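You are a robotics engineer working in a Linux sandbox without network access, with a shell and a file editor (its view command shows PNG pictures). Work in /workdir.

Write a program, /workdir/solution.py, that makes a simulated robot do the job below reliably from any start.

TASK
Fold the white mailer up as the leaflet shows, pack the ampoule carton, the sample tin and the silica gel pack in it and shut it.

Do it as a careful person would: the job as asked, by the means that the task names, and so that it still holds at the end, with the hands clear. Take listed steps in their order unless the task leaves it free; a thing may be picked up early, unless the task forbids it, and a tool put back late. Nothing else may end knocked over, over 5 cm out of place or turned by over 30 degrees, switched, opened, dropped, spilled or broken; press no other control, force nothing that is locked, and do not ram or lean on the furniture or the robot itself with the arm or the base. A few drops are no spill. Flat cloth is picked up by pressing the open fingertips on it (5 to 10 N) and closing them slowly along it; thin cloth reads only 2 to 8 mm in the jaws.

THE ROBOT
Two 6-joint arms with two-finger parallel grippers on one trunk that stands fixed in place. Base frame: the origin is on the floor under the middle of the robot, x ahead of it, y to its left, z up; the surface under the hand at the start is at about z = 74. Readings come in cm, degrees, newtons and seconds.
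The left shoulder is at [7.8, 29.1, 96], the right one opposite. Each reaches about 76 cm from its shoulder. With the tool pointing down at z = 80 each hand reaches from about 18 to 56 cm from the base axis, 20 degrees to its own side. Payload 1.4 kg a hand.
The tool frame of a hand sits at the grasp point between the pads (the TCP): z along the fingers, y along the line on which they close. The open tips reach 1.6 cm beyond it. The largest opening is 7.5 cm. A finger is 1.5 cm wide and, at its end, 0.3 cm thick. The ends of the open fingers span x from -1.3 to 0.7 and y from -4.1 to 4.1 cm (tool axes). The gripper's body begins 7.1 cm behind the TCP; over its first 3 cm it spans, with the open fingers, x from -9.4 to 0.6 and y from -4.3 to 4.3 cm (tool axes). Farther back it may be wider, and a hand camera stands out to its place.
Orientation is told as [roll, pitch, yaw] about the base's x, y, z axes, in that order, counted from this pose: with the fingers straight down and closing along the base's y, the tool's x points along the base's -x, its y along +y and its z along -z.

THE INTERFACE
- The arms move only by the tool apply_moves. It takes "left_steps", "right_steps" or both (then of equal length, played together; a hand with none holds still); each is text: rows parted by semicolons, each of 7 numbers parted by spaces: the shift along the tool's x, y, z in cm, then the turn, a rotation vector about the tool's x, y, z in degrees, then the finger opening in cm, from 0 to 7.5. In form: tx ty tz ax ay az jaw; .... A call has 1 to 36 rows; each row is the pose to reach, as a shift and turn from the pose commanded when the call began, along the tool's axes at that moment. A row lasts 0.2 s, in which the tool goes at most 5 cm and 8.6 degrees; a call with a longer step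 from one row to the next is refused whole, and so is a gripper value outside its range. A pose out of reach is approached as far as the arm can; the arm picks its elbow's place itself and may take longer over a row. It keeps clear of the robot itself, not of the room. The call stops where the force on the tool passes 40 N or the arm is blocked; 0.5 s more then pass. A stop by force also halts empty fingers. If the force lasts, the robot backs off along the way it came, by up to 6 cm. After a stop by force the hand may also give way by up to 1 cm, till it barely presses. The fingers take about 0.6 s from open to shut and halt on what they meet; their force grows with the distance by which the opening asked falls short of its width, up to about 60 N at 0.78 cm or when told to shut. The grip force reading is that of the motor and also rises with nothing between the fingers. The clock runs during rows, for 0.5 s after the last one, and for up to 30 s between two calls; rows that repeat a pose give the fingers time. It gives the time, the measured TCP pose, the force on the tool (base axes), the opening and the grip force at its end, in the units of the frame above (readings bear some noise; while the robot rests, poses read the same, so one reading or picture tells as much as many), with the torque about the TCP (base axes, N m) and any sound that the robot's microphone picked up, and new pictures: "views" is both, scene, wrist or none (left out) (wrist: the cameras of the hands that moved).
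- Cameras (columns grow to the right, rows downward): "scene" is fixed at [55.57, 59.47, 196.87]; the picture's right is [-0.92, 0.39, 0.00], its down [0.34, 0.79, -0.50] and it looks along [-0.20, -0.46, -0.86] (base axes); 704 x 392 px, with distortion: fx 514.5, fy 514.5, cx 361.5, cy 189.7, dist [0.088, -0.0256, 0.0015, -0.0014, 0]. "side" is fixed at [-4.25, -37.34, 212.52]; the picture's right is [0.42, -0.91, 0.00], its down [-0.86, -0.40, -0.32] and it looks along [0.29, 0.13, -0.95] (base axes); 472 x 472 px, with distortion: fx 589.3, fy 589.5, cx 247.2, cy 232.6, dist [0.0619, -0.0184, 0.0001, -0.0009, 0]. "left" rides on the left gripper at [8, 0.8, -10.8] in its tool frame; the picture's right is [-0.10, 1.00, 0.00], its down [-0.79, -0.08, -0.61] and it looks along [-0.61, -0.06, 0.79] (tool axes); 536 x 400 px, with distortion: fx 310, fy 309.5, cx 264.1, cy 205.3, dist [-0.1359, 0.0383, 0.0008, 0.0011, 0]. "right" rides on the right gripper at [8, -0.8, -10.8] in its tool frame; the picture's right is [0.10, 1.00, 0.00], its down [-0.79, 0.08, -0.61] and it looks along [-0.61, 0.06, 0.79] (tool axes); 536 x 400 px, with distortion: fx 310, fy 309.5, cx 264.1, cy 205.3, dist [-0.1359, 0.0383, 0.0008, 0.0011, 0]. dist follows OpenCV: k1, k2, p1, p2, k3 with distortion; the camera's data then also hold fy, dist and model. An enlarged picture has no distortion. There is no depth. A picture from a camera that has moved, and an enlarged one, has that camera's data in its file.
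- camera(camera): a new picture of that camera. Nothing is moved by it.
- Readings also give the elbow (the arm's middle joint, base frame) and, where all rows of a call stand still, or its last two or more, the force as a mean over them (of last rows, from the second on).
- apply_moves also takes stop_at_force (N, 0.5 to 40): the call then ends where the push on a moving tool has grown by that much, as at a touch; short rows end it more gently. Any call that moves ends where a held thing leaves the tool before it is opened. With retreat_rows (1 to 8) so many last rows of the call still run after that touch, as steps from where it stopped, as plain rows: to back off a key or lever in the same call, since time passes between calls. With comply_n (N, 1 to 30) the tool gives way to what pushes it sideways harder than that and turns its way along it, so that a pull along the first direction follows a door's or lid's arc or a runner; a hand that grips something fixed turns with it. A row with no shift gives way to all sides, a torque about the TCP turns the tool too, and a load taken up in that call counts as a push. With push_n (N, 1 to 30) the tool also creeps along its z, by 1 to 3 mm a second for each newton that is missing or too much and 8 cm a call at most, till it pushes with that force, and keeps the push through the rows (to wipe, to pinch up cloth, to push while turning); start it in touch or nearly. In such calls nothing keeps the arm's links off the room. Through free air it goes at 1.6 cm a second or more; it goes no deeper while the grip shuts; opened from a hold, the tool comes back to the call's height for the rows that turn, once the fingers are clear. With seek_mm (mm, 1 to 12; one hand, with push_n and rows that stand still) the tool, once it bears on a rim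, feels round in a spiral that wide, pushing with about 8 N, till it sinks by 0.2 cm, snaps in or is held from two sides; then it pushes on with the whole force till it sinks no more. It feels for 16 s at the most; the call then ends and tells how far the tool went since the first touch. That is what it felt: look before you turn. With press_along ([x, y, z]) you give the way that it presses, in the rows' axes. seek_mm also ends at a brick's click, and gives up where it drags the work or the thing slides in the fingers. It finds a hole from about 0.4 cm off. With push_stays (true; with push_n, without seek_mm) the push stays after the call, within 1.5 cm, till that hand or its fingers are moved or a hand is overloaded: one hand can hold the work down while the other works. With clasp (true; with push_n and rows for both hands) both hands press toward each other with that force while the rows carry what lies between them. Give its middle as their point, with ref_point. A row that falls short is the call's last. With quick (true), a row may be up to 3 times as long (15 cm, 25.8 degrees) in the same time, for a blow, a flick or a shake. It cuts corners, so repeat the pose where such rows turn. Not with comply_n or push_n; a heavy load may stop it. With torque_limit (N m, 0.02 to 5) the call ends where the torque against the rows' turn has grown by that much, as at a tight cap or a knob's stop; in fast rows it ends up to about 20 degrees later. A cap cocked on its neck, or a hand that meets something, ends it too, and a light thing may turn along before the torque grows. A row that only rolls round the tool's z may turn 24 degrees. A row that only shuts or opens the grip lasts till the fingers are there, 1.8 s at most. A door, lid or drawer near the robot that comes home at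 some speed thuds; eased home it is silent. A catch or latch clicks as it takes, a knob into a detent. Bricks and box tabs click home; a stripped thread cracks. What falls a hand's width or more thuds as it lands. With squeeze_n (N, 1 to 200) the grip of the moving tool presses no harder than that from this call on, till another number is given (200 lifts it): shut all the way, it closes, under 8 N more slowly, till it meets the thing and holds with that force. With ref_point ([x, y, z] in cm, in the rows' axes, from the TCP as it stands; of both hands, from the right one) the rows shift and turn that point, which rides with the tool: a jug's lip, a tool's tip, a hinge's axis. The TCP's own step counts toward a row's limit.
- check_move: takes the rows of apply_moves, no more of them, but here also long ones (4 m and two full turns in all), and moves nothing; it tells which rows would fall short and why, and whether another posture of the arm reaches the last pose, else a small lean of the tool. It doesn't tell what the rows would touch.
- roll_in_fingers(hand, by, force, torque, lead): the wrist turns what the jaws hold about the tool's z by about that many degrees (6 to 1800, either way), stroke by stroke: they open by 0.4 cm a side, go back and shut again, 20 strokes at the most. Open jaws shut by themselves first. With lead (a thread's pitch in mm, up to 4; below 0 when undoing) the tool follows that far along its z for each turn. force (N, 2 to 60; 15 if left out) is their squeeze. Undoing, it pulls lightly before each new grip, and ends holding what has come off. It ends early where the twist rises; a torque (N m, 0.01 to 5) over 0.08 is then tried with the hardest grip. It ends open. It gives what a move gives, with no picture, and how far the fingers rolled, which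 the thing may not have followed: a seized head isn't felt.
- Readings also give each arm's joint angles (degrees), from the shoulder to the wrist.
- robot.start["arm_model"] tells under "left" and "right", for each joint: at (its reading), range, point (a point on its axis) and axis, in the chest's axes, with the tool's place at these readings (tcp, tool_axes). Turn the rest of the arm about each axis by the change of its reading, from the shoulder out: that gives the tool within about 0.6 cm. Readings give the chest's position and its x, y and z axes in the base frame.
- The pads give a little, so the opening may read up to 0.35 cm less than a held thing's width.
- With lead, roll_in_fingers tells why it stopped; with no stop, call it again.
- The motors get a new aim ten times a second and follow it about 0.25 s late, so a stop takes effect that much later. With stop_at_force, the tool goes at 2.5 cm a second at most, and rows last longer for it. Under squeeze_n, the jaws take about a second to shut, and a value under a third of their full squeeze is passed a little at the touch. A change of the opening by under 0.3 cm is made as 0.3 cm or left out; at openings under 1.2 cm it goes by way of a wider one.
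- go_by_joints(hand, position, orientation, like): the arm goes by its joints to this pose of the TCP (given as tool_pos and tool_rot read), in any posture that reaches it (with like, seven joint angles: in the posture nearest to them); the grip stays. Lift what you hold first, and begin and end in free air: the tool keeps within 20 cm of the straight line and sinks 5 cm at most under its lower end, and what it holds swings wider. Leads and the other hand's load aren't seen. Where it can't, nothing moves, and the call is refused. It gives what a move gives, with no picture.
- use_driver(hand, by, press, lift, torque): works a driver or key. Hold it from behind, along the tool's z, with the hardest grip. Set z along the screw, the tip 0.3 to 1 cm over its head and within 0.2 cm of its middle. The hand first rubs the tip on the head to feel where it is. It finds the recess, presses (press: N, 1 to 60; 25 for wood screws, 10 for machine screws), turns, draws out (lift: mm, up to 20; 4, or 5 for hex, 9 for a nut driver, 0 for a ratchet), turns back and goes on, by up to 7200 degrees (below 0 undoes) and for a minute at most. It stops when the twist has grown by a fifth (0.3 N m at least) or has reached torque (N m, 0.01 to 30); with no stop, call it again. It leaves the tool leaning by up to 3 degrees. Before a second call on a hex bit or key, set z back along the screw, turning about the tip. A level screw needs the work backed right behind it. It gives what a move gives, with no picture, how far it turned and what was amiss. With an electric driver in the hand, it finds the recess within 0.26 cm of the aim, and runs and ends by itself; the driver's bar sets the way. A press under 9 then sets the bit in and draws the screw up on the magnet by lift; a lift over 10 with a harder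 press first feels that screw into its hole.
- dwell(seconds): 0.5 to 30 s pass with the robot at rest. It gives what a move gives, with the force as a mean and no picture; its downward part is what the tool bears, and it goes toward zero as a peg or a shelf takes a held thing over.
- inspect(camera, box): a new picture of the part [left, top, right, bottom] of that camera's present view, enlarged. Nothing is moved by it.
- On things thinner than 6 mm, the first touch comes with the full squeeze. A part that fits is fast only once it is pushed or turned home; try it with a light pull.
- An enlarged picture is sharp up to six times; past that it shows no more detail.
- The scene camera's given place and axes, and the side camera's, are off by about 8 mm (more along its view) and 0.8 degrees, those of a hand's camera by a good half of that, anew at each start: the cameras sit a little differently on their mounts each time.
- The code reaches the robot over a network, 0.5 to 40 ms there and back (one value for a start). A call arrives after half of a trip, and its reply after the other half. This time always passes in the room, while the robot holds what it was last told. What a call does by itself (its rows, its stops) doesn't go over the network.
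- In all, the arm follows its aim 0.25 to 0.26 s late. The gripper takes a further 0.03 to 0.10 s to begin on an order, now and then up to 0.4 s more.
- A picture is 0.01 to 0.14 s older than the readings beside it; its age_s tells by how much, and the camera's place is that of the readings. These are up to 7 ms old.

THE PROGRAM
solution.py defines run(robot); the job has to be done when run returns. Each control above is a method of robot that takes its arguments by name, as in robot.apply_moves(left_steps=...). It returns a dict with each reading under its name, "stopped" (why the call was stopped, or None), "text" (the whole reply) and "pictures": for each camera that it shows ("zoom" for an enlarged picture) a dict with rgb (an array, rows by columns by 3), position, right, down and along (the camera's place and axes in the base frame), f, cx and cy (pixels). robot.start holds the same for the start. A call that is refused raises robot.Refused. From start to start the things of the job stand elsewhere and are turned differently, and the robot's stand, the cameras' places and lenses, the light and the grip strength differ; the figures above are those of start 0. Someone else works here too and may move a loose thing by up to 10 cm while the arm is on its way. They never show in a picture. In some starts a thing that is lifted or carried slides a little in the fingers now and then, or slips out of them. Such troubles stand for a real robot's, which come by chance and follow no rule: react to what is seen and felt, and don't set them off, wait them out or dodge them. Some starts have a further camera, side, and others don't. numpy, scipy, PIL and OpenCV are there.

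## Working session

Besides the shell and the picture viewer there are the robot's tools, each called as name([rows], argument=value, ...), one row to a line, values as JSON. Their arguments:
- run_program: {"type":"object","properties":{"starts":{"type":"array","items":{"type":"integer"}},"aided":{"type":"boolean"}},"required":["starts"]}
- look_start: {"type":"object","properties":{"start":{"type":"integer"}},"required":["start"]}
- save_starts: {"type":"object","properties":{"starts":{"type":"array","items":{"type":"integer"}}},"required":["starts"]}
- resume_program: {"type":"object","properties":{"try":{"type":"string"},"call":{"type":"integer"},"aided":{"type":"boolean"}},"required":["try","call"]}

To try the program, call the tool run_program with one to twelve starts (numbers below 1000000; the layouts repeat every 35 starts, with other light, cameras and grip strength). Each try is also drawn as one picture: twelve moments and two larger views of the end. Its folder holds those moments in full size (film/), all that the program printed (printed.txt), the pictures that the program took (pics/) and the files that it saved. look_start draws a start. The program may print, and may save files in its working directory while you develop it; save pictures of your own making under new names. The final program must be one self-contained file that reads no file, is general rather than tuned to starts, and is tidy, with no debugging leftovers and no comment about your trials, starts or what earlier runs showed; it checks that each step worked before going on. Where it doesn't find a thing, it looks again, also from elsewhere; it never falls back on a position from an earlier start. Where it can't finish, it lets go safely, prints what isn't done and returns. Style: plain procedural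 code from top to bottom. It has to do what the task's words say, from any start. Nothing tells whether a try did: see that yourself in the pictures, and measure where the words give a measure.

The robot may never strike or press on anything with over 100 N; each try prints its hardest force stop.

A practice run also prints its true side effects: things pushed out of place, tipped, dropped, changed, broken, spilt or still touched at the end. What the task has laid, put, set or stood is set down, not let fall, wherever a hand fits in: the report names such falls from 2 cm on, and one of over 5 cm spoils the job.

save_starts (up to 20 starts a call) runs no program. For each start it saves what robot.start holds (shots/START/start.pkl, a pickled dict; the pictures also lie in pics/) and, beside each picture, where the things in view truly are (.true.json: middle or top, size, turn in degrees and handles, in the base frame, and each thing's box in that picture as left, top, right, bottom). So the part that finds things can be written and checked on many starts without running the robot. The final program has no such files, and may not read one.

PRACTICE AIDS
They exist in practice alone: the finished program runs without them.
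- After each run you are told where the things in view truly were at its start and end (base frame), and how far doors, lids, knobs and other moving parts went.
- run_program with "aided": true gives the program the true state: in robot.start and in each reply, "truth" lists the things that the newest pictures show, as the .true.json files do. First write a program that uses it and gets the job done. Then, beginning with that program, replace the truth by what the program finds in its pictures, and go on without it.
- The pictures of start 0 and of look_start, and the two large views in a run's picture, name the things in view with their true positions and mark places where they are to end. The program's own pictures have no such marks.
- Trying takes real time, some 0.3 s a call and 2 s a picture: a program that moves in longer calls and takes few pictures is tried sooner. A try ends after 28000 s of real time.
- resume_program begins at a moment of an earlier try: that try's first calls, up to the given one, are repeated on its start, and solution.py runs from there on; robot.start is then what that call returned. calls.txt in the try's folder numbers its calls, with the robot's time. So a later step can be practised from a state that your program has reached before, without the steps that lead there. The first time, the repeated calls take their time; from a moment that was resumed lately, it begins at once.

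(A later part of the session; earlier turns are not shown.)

```bash
cd /workdir; cat src/vision.py src/calib.py src/touch.py
```

```text
# ---------------------------------------------------------------- pictures
def camera_axes(picture):
    return np.column_stack([picture["right"], picture["down"], picture["along"]])


def shot_of(name, picture):
    """A picture together with what is needed to work out later where its camera truly was."""
    shot = dict(name=name, rgb=picture["rgb"], f=np.array([picture["f"], picture.get("fy", picture["f"])]),
                middle=np.array([picture["cx"], picture["cy"]]), dist=np.array(picture.get("dist", np.zeros(5))),
                given=(np.array(picture["position"]), Rotation.from_matrix(camera_axes(picture)).as_matrix()),
                arms={hand: (read_joints(hand), S["reply"][hand + "_width"]) for hand in HANDS})
    if name in HANDS:
        shot["q"], shot["jaw"] = shot["arms"][name]
        p, rot, points, axes = chain(name, shot["q"])
        load = force(name) * (np.linalg.norm(force(name)) > 7)
        shot.update(load=np.linalg.norm(load), torques=weight_torques(name, shot["q"]) + cross(axes, (p - points) / 100) @ load)
        shot["mount"] = (rot.T @ (shot["given"][0] - p), rot.T @ shot["given"][1])
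    return prepare(shot)


def camera_pose(shot, error=None):
    name = shot["name"]
    if name in HANDS:
        error = S["error"][name] if error is None else error
        p, rot = true_chain(name, shot["q"], error, shot["torques"])[:2]
        return p + rot @ (shot["mount"][0] + error[18:21]), rot @ from_vector(error[21:24]) @ shot["mount"][1]
    error = S["error"].get(name, np.zeros(6)) if error is None else error
    return shot["given"][0] + error[:3], from_vector(error[3:]) @ shot["given"][1]


def look(name, box=None):
    if box is None:
        return shot_of(name, S["robot"].camera(camera=name)["pictures"][name])
    return shot_of(name, S["robot"].inspect(camera=name, box=[int(v) for v in box])["pictures"]["zoom"])


def project(shot, points, pose=None):
    """Pixels of points, and whether they are in the picture."""
    p, rot = shot["pose"] if pose is None else pose
    local = (points - p) @ rot
    xy = local[..., :2] / np.maximum(local[..., 2:], 1e-3)
    x, y = xy[..., 0], xy[..., 1]
    r = np.minimum(x * x + y * y, 3.0)
    k1, k2, p1, p2, k3 = shot["dist"]
    gain = 1 + r * (k1 + r * (k2 + r * k3))
    pixels = np.stack([x * gain + 2 * p1 * x * y + p2 * (r + 2 * x * x),
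                       y * gain + 2 * p2 * x * y + p1 * (r + 2 * y * y)], -1) * shot["f"] + shot["middle"]
    height, width = shot["rgb"].shape[:2]
    inside = ((r < 2.0) & (local[..., 2] > 1) & (pixels[..., 0] > 2) & (pixels[..., 0] < width - 3)
              & (pixels[..., 1] > 2) & (pixels[..., 1] < height - 3))
    return pixels, inside


def nudged(pose, change):
    return pose[0] + change[:3], from_vector(change[3:6]) @ pose[1]


def sample(image, pixels):
    return map_coordinates(image, [pixels[..., 1], pixels[..., 0]], order=1, mode="nearest")


def fingertips_in(shot):
    """Pixels of the two open fingertips in a hand's own picture, or None where they don't stand out."""
    grey = cv2.GaussianBlur(shot["rgb"].max(2).astype(np.float32), (0, 0), 0.7)
    found = []
    for side in (-1, 1):
        corner = np.array([0.52, side * (shot["jaw"] / 2 + 0.17), 1.6])
        u, v = project(shot, corner, shot["mount"])[0].astype(int)
        patch = cv2.resize(grey[v - 35:v + 50, u - 40:u + 40], None, fx=4, fy=4, interpolation=cv2.INTER_LINEAR)
        dark, light = np.percentile(patch, 4), np.percentile(patch, 55)
        _, labels, stats, _ = cv2.connectedComponentsWithStats((patch < (dark + light) / 2).astype(np.uint8))
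        low = np.bincount(labels[-1], minlength=2)[1:]
        if light < 1.8 * dark + 15 or low.max() == 0:
            return None
        rows, columns = np.nonzero(labels == 1 + low.argmax())
        top = rows.min()
        if top < 4 or (rows == top + 24).sum() > 70:
            return None
        found.append([u - 40 + (columns[rows <= top + 10].mean() - 1.5) / 4, v - 35 + (top - 1.0) / 4])
    return np.array(found)
# ---------------------------------------------------------------- the flat blank as a calibration target
def on_blank(x, y):
    return any(cv2.pointPolygonTest(np.array(panel[3], np.float32), (float(x), float(y)), False) >= 0
               for panel in PANELS.values())


def make_outline():
    """Points on the flat blank's rim and slots, with the direction that leads off the card."""
    points, outward = [], []
    for panel in PANELS.values():
        corners = np.array(panel[3])
        for a, b in zip(corners, np.roll(corners, -1, 0)):
            count = max(1, int(np.linalg.norm(b - a) / 0.5))
            normal = unit([b[1] - a[1], a[0] - b[0]])
            for p in a + np.outer((np.arange(count) + 0.5) / count, b - a):
                by_tab = abs(p[0]) > 22.8 and 1.9 < abs(p[1]) < 4.4
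                for n in (normal, -normal):
                    if not (by_tab or on_blank(*(p + 0.1 * n)) or on_blank(*(p + 0.8 * n))):
                        points.append([*p, CARD])
                        outward.append([*n, 0])
    for sx in (1, -1):
        for sy in (1, -1):
            for y in (2.3, 2.8, 3.4, 4.0):
                points += [[8.75 * sx + 0.24 * e, sy * y, CARD] for e in (1, -1)]
                outward += [[-e, 0, 0] for e in (1, -1)]
            points += [[8.75 * sx, sy * y, CARD] for y in (1.9, 4.4)]
            outward += [[0, sy * e, 0] for e in (1, -1)]
    return np.array(points), np.array(outward, float)


OUTLINE, OUTWARD = make_outline()


def box_frame(place=None):
    """Origin and axes of the mailer that lies at place = (x, y, heading)."""
    x, y, heading = S["box"] if place is None else place
    return np.array([x, y, TABLE]), turn(Z, heading)


def sight_blank(shot, place):
    """Fit the camera's pose to the outline of the flat blank, which seems to lie at place.

    Adds the pose in the blank's frame to the shot."""
    image = cv2.GaussianBlur(shot["rgb"].astype(np.float32), (0, 0), 0.7)
    origin, axes = box_frame(place)
    start = (axes.T @ (shot["pose"][0] - origin), axes.T @ shot["pose"][1])
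    bright = np.percentile(image[..., 0], 80)
    change = np.zeros(6)
    for radius in (20, 12, 8, 5, 3, 3, 3):
        pose = nudged(start, change)
        pixels, inside = project(shot, OUTLINE, pose)
        along = unit(project(shot, OUTLINE + 0.01 * cross(OUTWARD, Z), pose)[0] - pixels + 1e-9)
        normal = project(shot, OUTLINE + 0.01 * OUTWARD, pose)[0] - pixels + 1e-9
        normal = unit(normal - along * (normal * along).sum(1, keepdims=True) + 1e-12)
        offsets = np.arange(-radius - 2, radius + 2.1, 0.5)
        lines = pixels[:, None] + offsets[None, :, None] * normal[:, None]
        blue, red = sample(image[..., 2], lines), sample(image[..., 0], lines)
        drop = (blue[:, 2:-6] - blue[:, 6:-2]) * (red[:, 8:] > 0.45 * bright) * (blue[:, :-8] > 0.68 * red[:, :-8])
        offsets = offsets[4:-4]
        best = np.clip((drop * (1 - 0.5 * (offsets / radius) ** 2)).argmax(1), 1, len(offsets) - 2)
        a, b, c = (drop[np.arange(len(best)), best + k] for k in (-1, 0, 1))
        found = offsets[best] + 0.5 * np.clip(0.5 * (a - c) / np.minimum(a - 2 * b + c, -1e-6), -1, 1)
        use = inside & (b > 0.08 * bright)
        if use.sum() < 40:
            return False
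        jac = np.column_stack([((project(shot, OUTLINE, nudged(start, change + 1e-3 * e))[0] - pixels) * normal).sum(1)
                               for e in np.eye(6)])[use] / 1e-3
        prior = np.diag(1 / np.array([1, 1, 1, 3.5, 3.5, 3.5]) ** 2) * (radius / 6) ** 2 * (9 if radius > 10 else 1)
        step = np.zeros(6)
        for _ in range(6):
            weight = 1 / (1 + ((found[use] - jac @ step) / (radius / 6)) ** 2)
            step = np.linalg.solve(jac.T @ (jac * weight[:, None]) + prior, jac.T @ (weight * found[use]) - prior @ change)
        change = change + step
    good = np.abs(found[use] - jac @ step) < 1
    if good.sum() < 50 or good.mean() < 0.7:
        return False
    spread = np.linalg.inv(jac[good].T @ jac[good] / 1.5 ** 2 + 1e-6 * np.eye(6))
    spread += np.diag(np.array([0.05, 0.05, 0.04, 0.1, 0.1, 0.1]) ** 2)
    shot.update(sighted=nudged(start, change), weight=np.linalg.cholesky(np.linalg.inv(spread)).T, lay=len(S["lays"]) - 1)
    return True


def calibrate():
    """Find the arms' and cameras' errors and the places where the blank lay from all sightings of it."""
    shots = S["sightings"]
    names = [*HANDS, "scene"]
    mean = np.r_[ERROR_MEAN, ERROR_MEAN, np.zeros(6)]
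    spread = np.r_[ERROR_SPREAD, ERROR_SPREAD, 0.8, 0.8, 1.0, 0.7, 0.7, 0.7]
    parts = dict(zip(names, (slice(0, 24), slice(24, 48), slice(48, 54))))

    def shot_misfit(shot, values):
        error = values[parts[shot["name"]]]
        origin, axes = box_frame(values[54 + 3 * shot["lay"]:57 + 3 * shot["lay"]])
        p, rot = camera_pose(shot, error)
        off = np.r_[axes.T @ (p - origin) - shot["sighted"][0], to_vector(axes.T @ rot @ shot["sighted"][1].T)]
        misfit = shot["weight"] @ off
        if shot.get("tips") is not None:
            mount = (shot["mount"][0] + error[18:21], from_vector(error[21:24]) @ shot["mount"][1])
            corners = np.array([[0.52, side * (shot["jaw"] / 2 + 0.17), 1.6] for side in (-1, 1)])
            misfit = np.r_[misfit, (project(shot, corners, mount)[0] - shot["tips"]).ravel() / 1.5]
        return misfit

    values = np.r_[S["error"]["left"], S["error"]["right"], S["error"].get("scene", np.zeros(6)), np.ravel(S["lays"])]
    prior = np.diag(np.r_[1 / spread ** 2, np.full(len(values) - 54, 1e-4)])
    centre = np.r_[mean, values[54:]]
    for count in range(6):
        normal, gradient = prior.copy(), prior @ (values - centre)
        for shot in shots:
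            misfit = shot_misfit(shot, values)
            used = [*range(54)[parts[shot["name"]]], *range(54 + 3 * shot["lay"], 57 + 3 * shot["lay"])]
            jac = np.zeros((len(misfit), len(values)))
            for i in used:
                jac[:, i] = (shot_misfit(shot, values + 1e-4 * (np.arange(len(values)) == i)) - misfit) / 1e-4
            shot["misfit"] = np.sqrt(np.mean(misfit[:6] ** 2))
            size = np.r_[np.full(6, shot["misfit"]), np.abs(misfit[6:])]
            weighted = jac.T / (1 + (count > 1) * (size / 2.5) ** 2)
            normal += weighted @ jac
            gradient += weighted @ misfit
        values = values - np.linalg.solve(normal, gradient)
    S["error"] = {name: values[parts[name]] for name in names}
    S["lays"] = list(values[54:].reshape(-1, 3))
    S["box"] = S["lays"][-1].copy()
# ---------------------------------------------------------------- touching the mailer
def W(x, y, z):
    """A point of the mailer's frame in the base frame."""
    origin, axes = box_frame()
    return origin + axes @ np.array([x, y, z], float)


def V(x, y, z):
    """A direction of the mailer's frame in the base frame."""
    return box_frame()[1] @ np.array([x, y, z], float)


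def B(p):
    """A point of the base frame in the mailer's frame."""
    origin, axes = box_frame()
    return (p - origin) @ axes


def att(heading, lean=0, bank=0, side=1):
    """Tool axes relative to the mailer; side = -1 gives the mirror image.

    The hand's broad side points along heading, it leans away from that side and banks to the right of it."""
    if side < 0:
        heading, bank = 180 - heading, -bank
    return turn(Z, S["box"][2] + heading) @ turn(X, bank) @ turn(Y, -lean) @ DOWN


def keyed(knots, attitudes, side=1):
    """An attitude that changes smoothly with an angle."""
    return lambda t: att(*[np.interp(t, knots, column) for column in zip(*attitudes)], side)


def normal(name, angles):
    return box_frame()[1] @ panel_frames(angles)[name][0][:, 2]


def tip_corners(rot, jaw):
    return np.array([[x, s * (jaw / 2 + y), 0] for x in (-0.67, 0.67) for s in (1, -1) for y in (0, 0.3)]) @ rot.T


def contact(name, angles, x, y, rot, jaw=0, face=-1, finger=0):
    """Where the hand must be for a fingertip to touch this point of a panel's outer (-1) or inner (1) face."""
    n = normal(name, angles) * face
    corners, off = tip_corners(rot, jaw), 0
    if finger:
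        off = -rot[:, 1] * finger * jaw / 2
        corners = corners[(corners @ rot[:, 1]) * finger > 0] + off
    return W(*on_panel(name, angles, x, y, face * CARD / 2)) + off - n * (corners @ n).min()


def against(name, angles, x, y, rot, jaw=0, face=-1):
    """Like contact, but the panel's edge may also rest on the side of a finger."""
    back = np.arange(0, 6.8, 0.15)[:, None]
    wide = 0.67 - np.linspace(0, 1, 6) * (1.35 + 0.9 * back)
    thick = jaw / 2 + np.interp(back, [0, 2.5, 6.7], [0.3, 0.8, 2.7]) + 0 * wide
    skin = np.vstack([np.c_[wide.ravel(), s * thick.ravel(), -(back + 0 * wide).ravel()] for s in (1, -1)])
    axes = box_frame()[1] @ panel_frames(angles)[name][0]
    local = skin @ rot.T @ axes + [x, y, 0]
    outline = np.array(PANELS[name][3], np.float32)
    over = np.array([cv2.pointPolygonTest(outline, (float(a), float(b)), False) >= 0 for a, b in local[:, :2]])
    return W(*on_panel(name, angles, x, y, face * CARD / 2)) - face * axes[:, 2] * (face * local[over, 2]).min()


def force(hand):
    return np.array(S["reply"][hand + "_contact_force"])


def hand_on(side):
    return HANDS[side > 0]


def named(panel, side):
    return panel + (" R" if side > 0 else " L")


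def shift(hand, *ways, step=2.5):
    """Move a hand by these offsets from its last pose, keeping its attitude."""
    p, rot, jaw, _ = meant_pose(hand)
    move({hand: [(p + way, rot, jaw) for way in ways]}, step=step)


def set_jaw(hand, jaw):
    p, rot, _, _ = meant_pose(hand)
    move({hand: [(p, rot, jaw)] * 2})
    return S["reply"][hand + "_width"]


def press(hand, newtons):
    """Press down where the hand is, without pushing sideways."""
    p, rot, jaw, push = meant_pose(hand)
    for wanted in (0.65 * newtons, newtons):
        push = push - (wanted * Z - force(hand)) * (0.6, 0.6, 1)
        move({hand: [(p, rot, jaw, push)]}, step=0.3)


def hold(hand, x, y, rot, newtons=20, jaw=0, above=5):
    """Come down on the card and pin it to the table."""
    def spot(height):
        return W(x, y, CARD + height) - Z * tip_corners(rot, jaw)[:, 2].min() * (jaw > 0)

    swing(hand, spot(above + 3), rot, jaw)
    before = S["box"]
    survey()
    if np.abs((S["box"] - before) / (2, 2, 6)).max() > 1:
        raise Trouble("the mailer has been moved")
    move({hand: [(spot(above), rot, jaw), (spot(1.2), rot, jaw)]}, step=2)
    move({hand: [(spot(0.03), rot, jaw), (spot(0.03), rot, jaw, -5 * Z)]}, step=0.3)
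    press(hand, newtons)
    survey()


def let_up(hand, height):
    back = -0.8 * meant_pose(hand)[1][:, 2]
    shift(hand, 0 * back, back, back + height * Z, step=1.5)


def unpinch(hand):
    """Open the jaws and draw the hand back along its fingers."""
    shift(hand, 0 * Z)
    set_jaw(hand, 3)
    shift(hand, -8 * meant_pose(hand)[1][:, 2], step=1.5)


def park(side):
    """Take a hand to its place beside and above the mailer, from where its camera sees it."""
    swing(hand_on(side), W(18 * side, -4, 16), att(165, 26, 0, side), 7.5)


def take_stock(ranges=None):
    """Park both hands, the one nearer to the middle first, and survey the mailer from there."""
    def wrist_out(side):
        p, rot = meant_pose(hand_on(side))[:2]
        return side * B(p + rot @ (-4.4, 0, -18))[0]

    for side in sorted((-1, 1), key=wrist_out):
        park(side)
    survey(ranges)


def back_off():
    """Let go of whatever the hands touch and draw them clear, by any way that is free."""
    for side in sorted((-1, 1), key=lambda side: abs(force(hand_on(side))[2])):
        hand = hand_on(side)
        p, rot = tip_pose(hand)
        low = max(0, TABLE + 14 - p[2])
        back, out = -min(low, 9) * rot[:, 2], -5 * side * Y
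        for ways in ([0.3 * back, back, back + (low - back[2]) * Z + out], [low * Z, low * Z + out], [out]):
            try:
                if S["reply"][hand + "_finger_force"] > 5:
                    set_jaw(hand, min(7.5, S["reply"][hand + "_width"] + 1.5))
                shift(hand, *ways, step=1)
                break
            except Trouble as trouble:
                print("While drawing back:", trouble)
```

```bash
cd /workdir; cat src/survey.py src/table.py
```

```text
# ---------------------------------------------------------------- finding the mailer's place and creases
NAMES = list(PANELS)
GRID = 20  # cells per cm in the map of the flat blank


def lineage(name):
    return [name] + lineage(PANELS[name][0]) if name else []


def make_map():
    """For each cell of the flat blank the number of its panel, or -1."""
    cells = np.full((64 * GRID, 64 * GRID), -1, np.int16)
    for number, panel in enumerate(PANELS.values()):
        cv2.fillPoly(cells, [np.round(((np.array(panel[3]) + 32) * GRID - 0.5) * 8).astype(np.int32)], number, shift=3)
    return cells


def panel_at(points):
    cell = np.clip((points[..., :2] + 32) * GRID, 0, 64 * GRID - 1).astype(int)
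    return PANEL_MAP[cell[..., 1], cell[..., 0]]


def make_rims():
    """Points on the panels' rims: panel number, place on the flat blank, way off the panel, whether it is a cut edge."""
    rims = []
    for number, (name, panel) in enumerate(PANELS.items()):
        corners = np.array(panel[3])
        for a, b in zip(corners, np.roll(corners, -1, 0)):
            count = max(1, int(np.linalg.norm(b - a) / 0.45))
            out = unit([b[1] - a[1], a[0] - b[0]])
            for p in a + np.outer((np.arange(count) + 0.5) / count, b - a):
                way = out if panel_at(p - 0.15 * out) == number else -out
                other = panel_at(p + 0.15 * way)
                joined = other >= 0 and (NAMES[other] == panel[0] or PANELS[NAMES[other]][0] == name)
                if not (abs(p[0]) > 22.8 and 1.9 < abs(p[1]) < 4.4):
                    rims.append((number, (*p, CARD / 2), (*way, 0), not joined))
    rims += [(0, (8.75 * sx + 0.24 * e, sy * y, CARD / 2), (-e, 0, 0), True)
             for sx in (1, -1) for sy in (1, -1) for y in (2.3, 2.8, 3.4, 4.0) for e in (1, -1)]
    return [np.array(column) for column in zip(*rims)]


PANEL_MAP = make_map()
RIM_PANEL, RIM_POINT, RIM_OUT, RIM_CUT = make_rims()
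MOVES = np.array([[crease in lineage(name) for name in NAMES] for crease in NAMES])  # which panels a crease carries


def arm_balls(hand, q, jaw, camera=True):
    """Balls (x, y, z, radius) that together cover an arm."""
    p, rot, points, _ = true_chain(hand, q)
    tool = lambda *v: p + rot @ v
    wrist = tool(-4.4, 0, -16.6)
    motor = wrist + 7 * unit(points[4] - wrist)
    links = [(points[1], points[2], 6, 6), (points[2], points[3], 7, 5), (points[3], motor, 4.5, 4.5),
             (motor, wrist, 4, 4), (wrist, tool(-4.4, 0, -10), 4, 4.5)]
    for s in (1, -1):
        links += [(tool(0, s * (jaw / 2 + 0.2), 1.2), tool(-2.6, s * (jaw / 2 + 0.8), -5), 0.8, 3.3),
                  (tool(-1.5, 3 * s, -7.5), tool(-7.5, 3 * s, -7.5), 2.3, 2.3)]
    if camera:
        links += [(tool(0, 0, -13), tool(8, 0, -12.3), 1.2, 1.2), (tool(8, 0, -12.3), tool(9, 0, -13), 2.2, 2.2)]
    return np.vstack([np.linspace([*a, ra], [*b, rb], 2 + int(2 * np.linalg.norm(b - a) / min(ra, rb)))
                      for a, b, ra, rb in links])


def prepare(shot):
    """Add to a shot how white each pixel is, from 0 (as brown as the table) to 1 (card), and where the arms hide things."""
    image = cv2.GaussianBlur(shot["rgb"].astype(np.float32), (0, 0), 0.8) + 6
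    shot["tint"], shot["light"] = np.log(image[..., 2] / image[..., 0]), image[..., 0].copy()
    shot["white"] = (shot["tint"] - S["tints"].get(shot["name"], 0)) / 0.42
    shot["pose"] = camera_pose(shot)
    hidden = np.zeros(image.shape[:2], np.uint8)
    for hand, (q, jaw) in shot["arms"].items():
        balls = arm_balls(hand, q, jaw, hand != shot["name"])
        local = (balls[:, :3] - shot["pose"][0]) @ shot["pose"][1]
        for pixel, (x, y, z), radius in zip(project(shot, balls[:, :3])[0], local, balls[:, 3]):
            if z > radius and x * x + y * y < 3 * z * z:
                cv2.circle(hidden, np.round(pixel).astype(int).tolist(), int(radius * shot["f"][0] / z), 1, -1)
    shot["hidden"] = hidden
    return shot


def placed_panels(box, angles):
    """The rotations and shifts that take each panel from the flat blank to the base frame."""
    origin, axes = box_frame(box)
    frames = panel_frames(angles)
    return np.array([axes @ frames[n][0] for n in NAMES]), np.array([origin + axes @ frames[n][1] for n in NAMES])


def card_along(eye, points, rots, shifts):
    """For rays from the eye through the points: how far before (below 0) or behind them card is first met."""
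    way = points - eye
    start, local = np.einsum("kji,kj->ki", rots, eye - shifts), np.einsum("kji,nj->kni", rots, way)
    t = (CARD / 2 - start[:, 2:]) / (local[..., 2] + 1e-9)
    met = (t > 0) & (panel_at(start[:, None] + t[..., None] * local) == np.arange(len(rots))[:, None])
    return (np.where(met, t, 9).min(0) - 1) * np.linalg.norm(way, axis=1)


def rims_in(shot, pose, rots, shifts, chosen):
    """The chosen rim points at which white should turn to brown in a picture.

    Gives their numbers, places, pixels, outward directions in the picture and outward pixels per cm of movement."""
    covered = [NAMES.index(name) for name in S["locked"] if "ear" in name]
    number = np.nonzero(chosen & ~np.isin(RIM_PANEL, covered))[0]
    rot, cut = rots[RIM_PANEL[number]], RIM_CUT[number]
    points = np.einsum("nij,nj->ni", rot, RIM_POINT[number]) + shifts[RIM_PANEL[number]]
    out, view = np.einsum("nij,nj->ni", rot, RIM_OUT[number]), unit(pose[0] - points)
    facing = (rot[:, :, 2] * view).sum(1)
    points += rot[:, :, 2] * (np.sign(facing) * CARD / 2)[:, None] + out * np.where(cut, 0, 0.08)[:, None]
    pixels, inside = project(shot, points, pose)
    across = unit(cross(cross(out, rot[:, :, 2]), view) + 1e-9)
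    across *= np.sign((across * out).sum(1, keepdims=True))
    keep = inside & (np.abs(facing) > 0.1)
    keep[keep] = shot["hidden"][pixels[keep, 1].astype(int), pixels[keep, 0].astype(int)] == 0
    keep[keep] = card_along(pose[0], points[keep] - 0.15 * across[keep], rots, shifts) > -0.3
    table_behind = points[:, 2] - TABLE < 35 * view[:, 2]
    keep[keep] = ((cut & ((out * view).sum(1) > 0.3))[keep]
                  | table_behind[keep] & (card_along(pose[0], points[keep] + 0.4 * across[keep], rots, shifts) > 50))
    number, points, pixels, across, along = (v[keep] for v in (number, points, pixels, across, cross(out, rot[:, :, 2])))
    tangent = unit(project(shot, points + 0.01 * along, pose)[0] - pixels + 1e-12)
    moved = (project(shot, points + 0.01 * across, pose)[0] - pixels) / 0.01
    outward = unit(moved - tangent * (moved * tangent).sum(1, keepdims=True) + 1e-12)
    return number, points, pixels, outward, across * (moved * outward).sum(1, keepdims=True)


def edge_profiles(shot, pixels, outward, radius):
    """How clearly white turns to brown, from 0 to 1, at each whole pixel from -radius to radius along the outward way."""
    line = sample(shot["white"], pixels[:, None] + np.arange(-radius - 1.5, radius + 2)[None, :, None] * outward[:, None])
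    drop = np.minimum(line[:, :-3], 1.1) - np.maximum(line[:, 3:], -0.1)
    return np.clip(drop - 0.1, 0, None) / (drop.clip(0.1) + 0.25) * np.clip(3 * line[:, :-3] - 0.4, 0, 1)


def search_place(shots, box, angles, chosen, reach):
    """The best place for the mailer within reach cm of box, judged by the chosen rim points."""
    rots, shifts = placed_panels(box, angles)
    steps = np.linspace(-reach, reach, 17)
    tries = np.stack(np.meshgrid(steps, steps, 4 * steps), -1).reshape(-1, 3)
    score = -((tries / (reach, reach, 4 * reach)) ** 2).sum(1)
    for shot in shots:
        _, points, pixels, outward, gain = (v[::2] for v in rims_in(shot, shot["pose"], rots, shifts, chosen))
        if len(points):
            scale = np.median(np.linalg.norm(gain, axis=1))
            radius, slack = int(2 * reach * scale) + 2, max(1, int(reach / 12 * scale + 0.5))
            profiles = cv2.dilate(edge_profiles(shot, pixels, outward, radius).astype(np.float32), np.ones((1, 2 * slack + 1)))
            profiles[:, [0, -1]] = 0
            spin = np.radians((cross(Z, points - box_frame(box)[0]) * gain).sum(1))
            moved = np.clip(np.c_[gain[:, :2], spin] @ tries.T + radius + 0.5, 0, 2 * radius).astype(int)
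            score += np.take_along_axis(profiles, moved, 1).sum(0)
    return box + tries[score.argmax()]


def search_crease(shots, box, angles, name, low, high, unsettled=()):
    """Angles of one crease and how well each fits the pictures."""
    chosen = ~MOVES[[NAMES.index(other) for other in unsettled]].any(0)[RIM_PANEL]
    tries, scores = np.arange(low, high + 0.1, 2.5), []
    for angle in tries:
        rots, shifts = placed_panels(box, {**angles, name: angle})
        score = 0
        for shot in shots:
            number, _, pixels, outward, gain = rims_in(shot, shot["pose"], rots, shifts, chosen)
            moving = MOVES[NAMES.index(name)][RIM_PANEL[number]]
            apart = pixels[moving, None] - pixels[~moving]
            scale = np.linalg.norm(gain[moving], axis=1, keepdims=True)
            same_edge = ((np.abs((apart * outward[~moving]).sum(2)) < 2.5 + 0.15 * scale)
                         & (np.linalg.norm(apart, axis=2) < 3 + 0.4 * scale) & (outward[moving] @ outward[~moving].T > 0.8))
            fresh = ~moving
            fresh[moving] = ~same_edge.any(1)
            pixels, outward, gain = pixels[fresh], outward[fresh], gain[fresh]
            profiles = edge_profiles(shot, pixels, outward, 6)
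            profiles *= np.abs(np.arange(-6, 7)) <= 1 + 0.15 * np.linalg.norm(gain, axis=1, keepdims=True)
            bare = sample(shot["white"], pixels - 5 * outward) < 0.25
            score += (profiles.max(1) - 0.12 - 0.3 * bare).sum() * (1 if shot["name"] in HANDS else 0.5)
        scores.append(score)
    return tries, np.array(scores)


def refine(shots, box, angles, doubt):
    """Fit the place and all creases closely. doubt tells how far each crease may be from its angle.

    Gives the place, the angles, and how many rim points of each panel were found and were in view."""
    count = 3 + len(NAMES)
    spread = np.r_[1, 1, 4, [doubt.get(name, 1.5) for name in NAMES]]
    for shot in shots:
        spread = np.r_[spread, np.repeat((0.1, 0.4) if shot["name"] in HANDS else (0.04, 0.01), 3) * (1 + shot.get("load", 0) / 8)]
    spread[3], change = 1e-3, np.zeros(len(spread))
    for tolerance in (0.35, 0.25, 0.15, 0.1):
        now = {name: angles.get(name, 0) + change[3 + i] for i, name in enumerate(NAMES)}
        rots, shifts = placed_panels(box + change[:3], now)
        hinges = np.einsum("kij,kj->ki", rots, [(*panel[1], CARD / 2) for panel in PANELS.values()]) + shifts
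        axes = np.einsum("kij,kj->ki", rots, [(*panel[2], 0) for panel in PANELS.values()])
        rows, offsets, panels, seen = [], [], [], []
        for i, shot in enumerate(shots):
            own = slice(count + 6 * i, count + 6 * i + 6)
            pose = nudged(shot["pose"], change[own])
            number, points, pixels, outward, gain = rims_in(shot, pose, rots, shifts, RIM_PANEL >= 0)
            scale = np.linalg.norm(gain, axis=1, keepdims=True)
            profiles = edge_profiles(shot, pixels, outward, 16)
            best = (profiles * np.exp(-0.5 * (np.arange(-15.9, 17) / (1 + 2 * tolerance * scale)) ** 2)).argmax(1)
            around = np.clip(best[:, None] + np.arange(-2, 3), 0, 32)
            mass = np.take_along_axis(profiles, around, 1) ** 2 + 1e-9
            clear = mass[:, 2] > 0.06
            gain, jac = gain / scale, np.zeros((len(points), len(spread)))
            jac[:, :2], jac[:, 2] = gain[:, :2], np.radians((cross(Z, points - box_frame(box)[0]) * gain).sum(1))
            jac[:, 3:count] = (np.radians((cross(axes[:, None], points - hinges[:, None]) * gain).sum(2))
                               * MOVES[:, RIM_PANEL[number]]).T
            jac[:, own] = np.c_[-gain, -np.radians(cross(points - pose[0], gain))]
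            rows.append(jac[clear])
            offsets.append((((mass * around).sum(1) / mass.sum(1) - 16) / scale[:, 0])[clear])
            panels.append(RIM_PANEL[number][clear])
            seen.append(RIM_PANEL[number])
        jac, offsets, panels, seen = np.vstack(rows), *map(np.concatenate, (offsets, panels, seen))
        step = np.zeros(len(spread))
        for _ in range(5):
            weight = 1 / (1 + ((offsets - jac @ step) / tolerance) ** 2) ** 2 / 0.25 ** 2
            normal = jac.T @ (jac * weight[:, None]) + np.diag(1 / spread ** 2)
            step = np.linalg.solve(normal, jac.T @ (weight * offsets) - change / spread ** 2)
        change += step
    found = np.bincount(panels[np.abs(offsets - jac @ step) < 0.15], minlength=len(NAMES))
    return dict(box=box + change[:3], angles={name: angles.get(name, 0) + change[3 + i] for i, name in enumerate(NAMES)},
                found=dict(zip(NAMES, found)), seen=dict(zip(NAMES, np.bincount(seen, minlength=len(NAMES)))),
                spread=np.sqrt(np.diag(np.linalg.inv(normal)))[:3])


def fit_mailer(shots, box, angles, ranges, reach=1.5):
    """Find the mailer near box. ranges holds (low, high) for the creases that may have moved far from their angles."""
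    angles = dict(angles)
    steady = ~MOVES[[NAMES.index(name) for name in ranges]].any(0)[RIM_PANEL]
    while reach > 0.5:
        box = search_place(shots, box, angles, steady, reach)
        reach *= 0.35
    order = sorted(ranges, key=NAMES.index)
    for i, name in enumerate(order):
        tries, scores = search_crease(shots, box, angles, name, *ranges[name], order[i + 1:])
        angles[name] = tries[(scores - np.minimum(np.abs(tries - angles[name]) / 6, 4)).argmax()]
    return refine(shots, box, angles, {name: 0.3 if name in S["locked"] else 5 if abs(angles[name]) > 3 else 1 for name in NAMES})


def zoom_on(points, margin=3.0):
    """An enlarged picture of these points from the scene camera."""
    scene = S["scene"]
    pixels = project(scene, points, camera_pose(scene))[0]
    margin *= scene["f"][0] / np.linalg.norm(points[0] - scene["pose"][0])
    size = np.array(scene["rgb"].shape[1::-1])
    low = np.clip(pixels.min(0) - margin, 0, size - 30)
    return look("scene", [*low, *np.clip(pixels.max(0) + margin, low + 30, size)])


def survey(ranges=None):
    """Bring S["box"] and S["angles"] up to date.

    ranges holds (least, likely, most) for each crease that may have moved far."""
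    angles = {**S["angles"], **{name: likely for name, (_, likely, _) in (ranges or {}).items()}, **S["locked"]}
    ranges = {name: (low, high) for name, (low, _, high) in (ranges or {}).items() if name not in S["locked"]}
    shots = [look(hand) for hand in HANDS]
    for reach in (1.5, 5, 12):
        rots, shifts = placed_panels(S["box"], angles)
        rim = np.einsum("nij,nj->ni", rots[RIM_PANEL], RIM_POINT) + shifts[RIM_PANEL]
        views = shots + [zoom_on(rim, reach + 1)]
        fit = fit_mailer(views, S["box"], angles, ranges, reach)
        found, seen = sum(fit["found"].values()), sum(fit["seen"].values())
        if found > max(60, 0.4 * seen) and (fit["spread"] < (0.35, 0.35, 1.8)).all():
            S.update(box=fit["box"], angles=fit["angles"], fit=fit)
            return
    raise Trouble("the mailer is not where it was and cannot be made out")
# ---------------------------------------------------------------- what lies on the table
CELL = 0.5
CORNER = np.array([10.0, -66.0])
CELLS = CORNER + CELL * np.dstack(np.mgrid[:160, :264])
MIDDLE = (np.abs(CELLS - (45, 0)) < (15, 35)).all(2)


def from_above(shot, image, points):
    """The image's values at points on or over the table; NaN where the shot does not show them."""
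    pixels, inside = project(shot, points)
    pixels = pixels.astype(np.float32)
    values = cv2.remap(image, pixels, None, cv2.INTER_LINEAR)
    values[~inside | (cv2.remap(shot["hidden"], pixels, None, cv2.INTER_NEAREST) > 0)] = np.nan
    return values


def at_height(points, height):
    return np.concatenate([points, np.full((*points.shape[:-1], 1), TABLE + height)], -1)


def table_tone(shot):
    """The tint and the brightness that the bare table has in a shot."""
    tint, light = (from_above(shot, shot[key], at_height(CELLS, 0))[MIDDLE] for key in ("tint", "light"))
    bright = light > 0.6 * np.nanpercentile(light, 75)
    bare = bright & (tint < np.percentile(tint[bright], 15) + 0.12)
    return np.median(tint[bare]), np.median(light[bare])


def blank_mask(heading, margin=0):
    """The flat blank's cells around the middle of its base."""
    points = CELL * np.dstack(np.mgrid[-72:73, -72:73]) @ turn(Z, heading)[:2, :2]
    mask = cv2.morphologyEx((panel_at(points) >= 0).astype(np.uint8), cv2.MORPH_CLOSE, np.ones((3, 3)))
    return distance_to(mask) <= margin


def distance_to(mask):
    return CELL * cv2.distanceTransform((mask == 0).astype(np.uint8), cv2.DIST_L2, 5)


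def blank_scores(shot, headings):
    """How well the flat blank fits a shot, for each heading and each cell."""
    white = np.nan_to_num(1 - 2 * np.clip(np.abs(from_above(shot, shot["white"], at_height(CELLS, CARD)) - 1), 0, 1))
    return np.array([cv2.filter2D(white, -1, (2.5 * blank_mask(heading) - 1.5 * blank_mask(heading, 3)).astype(np.float32),
                                  borderType=cv2.BORDER_CONSTANT) for heading in headings])


def best_place(scores, headings):
    k, i, j = np.unravel_index(scores.argmax(), scores.shape)
    return np.r_[CELLS[i, j], headings[k]]


def find_blank(shots):
    """Roughly where the flat blank lies, however it is turned."""
    headings, total = np.arange(-180, 180, 6), 0
    for shot in shots:
        total = total + maximum_filter(blank_scores(shot, headings), (3, 13, 13), mode=("wrap", "nearest", "nearest"))
    return best_place(uniform_filter(total, (3, 9, 9), mode=("wrap", "nearest", "nearest")), headings)


def seeming_place(shot):
    """Where the blank seems to lie in a shot whose camera may be several cm and degrees off."""
    headings = S["box"][2] + np.arange(-10, 11, 2)
    scores = blank_scores(shot, headings)
    scores[:, np.abs(CELLS - S["box"][:2]).max(2) > 7] = -np.inf
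    return best_place(scores, headings)


def map_table(shots):
    """Find the table's edges and what stands in the way of the blank and the hands."""
    brown = lit = 0
    for shot in shots:
        white, light = (from_above(shot, shot[key], at_height(CELLS, 0)) for key in ("white", "light"))
        light /= table_tone(shot)[1]
        brown = brown + ((white < 0.3) & (light > 0.3))
        lit = lit + ((np.abs(white + 0.1) < 0.45) & (light > 0.7))
    lit = cv2.morphologyEx((lit > 0).astype(np.uint8), cv2.MORPH_OPEN, np.ones((4, 4)))
    rows, columns = np.nonzero(lit.sum(1) * CELL > 15)[0], np.nonzero(lit.sum(0) * CELL > 12)[0]
    S["edges"] = CELLS[[rows[0], rows[-1]], [columns[0], columns[-1]]]
    covered = (brown == 0) & ~drawn(blank_mask(S["box"][2], 1), S["box"]) & on_table(CELLS, 0)
    covered = cv2.morphologyEx(covered.astype(np.uint8), cv2.MORPH_OPEN, np.ones((15, 15)))
    beyond = (CELLS[..., 0] > S["edges"][1, 0] + 1) | (CELLS[..., 1] < S["edges"][0, 1] - 3)
    S["room"] = distance_to((covered > 0) | beyond)


def on_table(points, margin):
    return ((points >= S["edges"][0] + margin) & (points <= S["edges"][1] - margin)).all(-1)


def drawn(mask, place):
    """The table's cells that a mask covers when its middle is at place."""
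    offset = (place[:2] - CORNER) / CELL - np.array(mask.shape) // 2
    return cv2.warpAffine(mask.astype(np.uint8), np.array([[1, 0, offset[1]], [0, 1, offset[0]]]), CELLS.shape[1::-1]) > 0


def value_at(cells, points):
    i, j = np.moveaxis(np.clip((points[..., :2] - CORNER) / CELL + 0.5, 0, np.array(cells.shape) - 1).astype(int), -1, 0)
    return cells[i, j]


# The things to pack: length, width, and between which values of whiteness their own colour lies.
THINGS = {"carton": (7.0, 4.2, 2.0, 20), "gel pack": (5.0, 3.2, -20, -1.2), "tin": (4.6, 4.6, 0.45, 2.5)}
THICK = 1.7


def outside_of(name, place, points):
    """How far points lie outside the footprint of a thing."""
    local = (points[..., :2] - place[:2]) @ turn(Z, place[2])[:2, :2]
    if name == "tin":
        return np.linalg.norm(local, axis=-1) - THINGS[name][0] / 2
    over = np.abs(local) - np.array(THINGS[name][:2]) / 2
    return np.linalg.norm(over.clip(0), axis=-1) + over.max(-1).clip(None, 0)


def patch_of(middle, reach, cell):
    count = int(reach / cell)
    return np.asarray(middle)[:2] + cell * np.dstack(np.mgrid[-count:count + 1, -count:count + 1])


def match_thing(name, shots, cells, headings):
    """The place among cells at which a thing's colour and footprint fit the shots best, and how well (up to 1)."""
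    solid = own = seen = 0
    for shot in shots:
        foot, top = (from_above(shot, shot["white"], at_height(cells, height)) for height in (0, THICK))
        foot = top if name == "tin" else foot  # its bright side mirrors the table
        shown = np.isfinite(foot + top)
        solid = solid + (np.minimum(np.abs(foot + 0.1), np.abs(top + 0.1)) > 0.45)
        own = own + shown * (top > THINGS[name][2]) * (top < THINGS[name][3])
        seen = seen + shown
    solid, own = (np.float32(count / np.maximum(seen, 1)) for count in (solid, own))

    def mean(values, mask):
        return cv2.filter2D(values, -1, np.float32(mask / mask.sum()), borderType=cv2.BORDER_CONSTANT)

    scores, around = [], patch_of((0, 0), 5.5, cells[1, 0, 0] - cells[0, 0, 0])
    for heading in headings:
        out = outside_of(name, (0, 0, heading), around)
        contrast = mean(solid, out < 0) - mean(np.where(seen > 0, solid, np.float32(0.6)), (out > 0) & (out < 1.2))
        scores.append(contrast * (mean(own, out < 0) * contrast.clip(0) if name == "tin" else (5 * mean(own, out < 0)).clip(0, 1)))
    scores = np.array(scores) * on_table(cells, 0) * (value_at(S["room"], cells) > 0)
    for other, place in S["things"].items():
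        if other != name:
            scores *= outside_of(other, place, cells) > 1
    k, i, j = np.unravel_index(scores.argmax(), scores.shape)
    return np.r_[cells[i, j], headings[k]], scores.max()


def find_thing(name, shots):
    """Bring a thing's place in S["things"] up to date. Gives whether the shots show it."""
    place, _ = match_thing(name, shots, CELLS, np.arange(0, 1 if name == "tin" else 180, 15))
    headings = place[2] + (np.zeros(1) if name == "tin" else np.arange(-21, 22, 1.5))
    place, fit = match_thing(name, shots, patch_of(place, 7, 0.1), headings)
    if fit > 0.4:
        S["things"][name] = place
    return fit > 0.4
```

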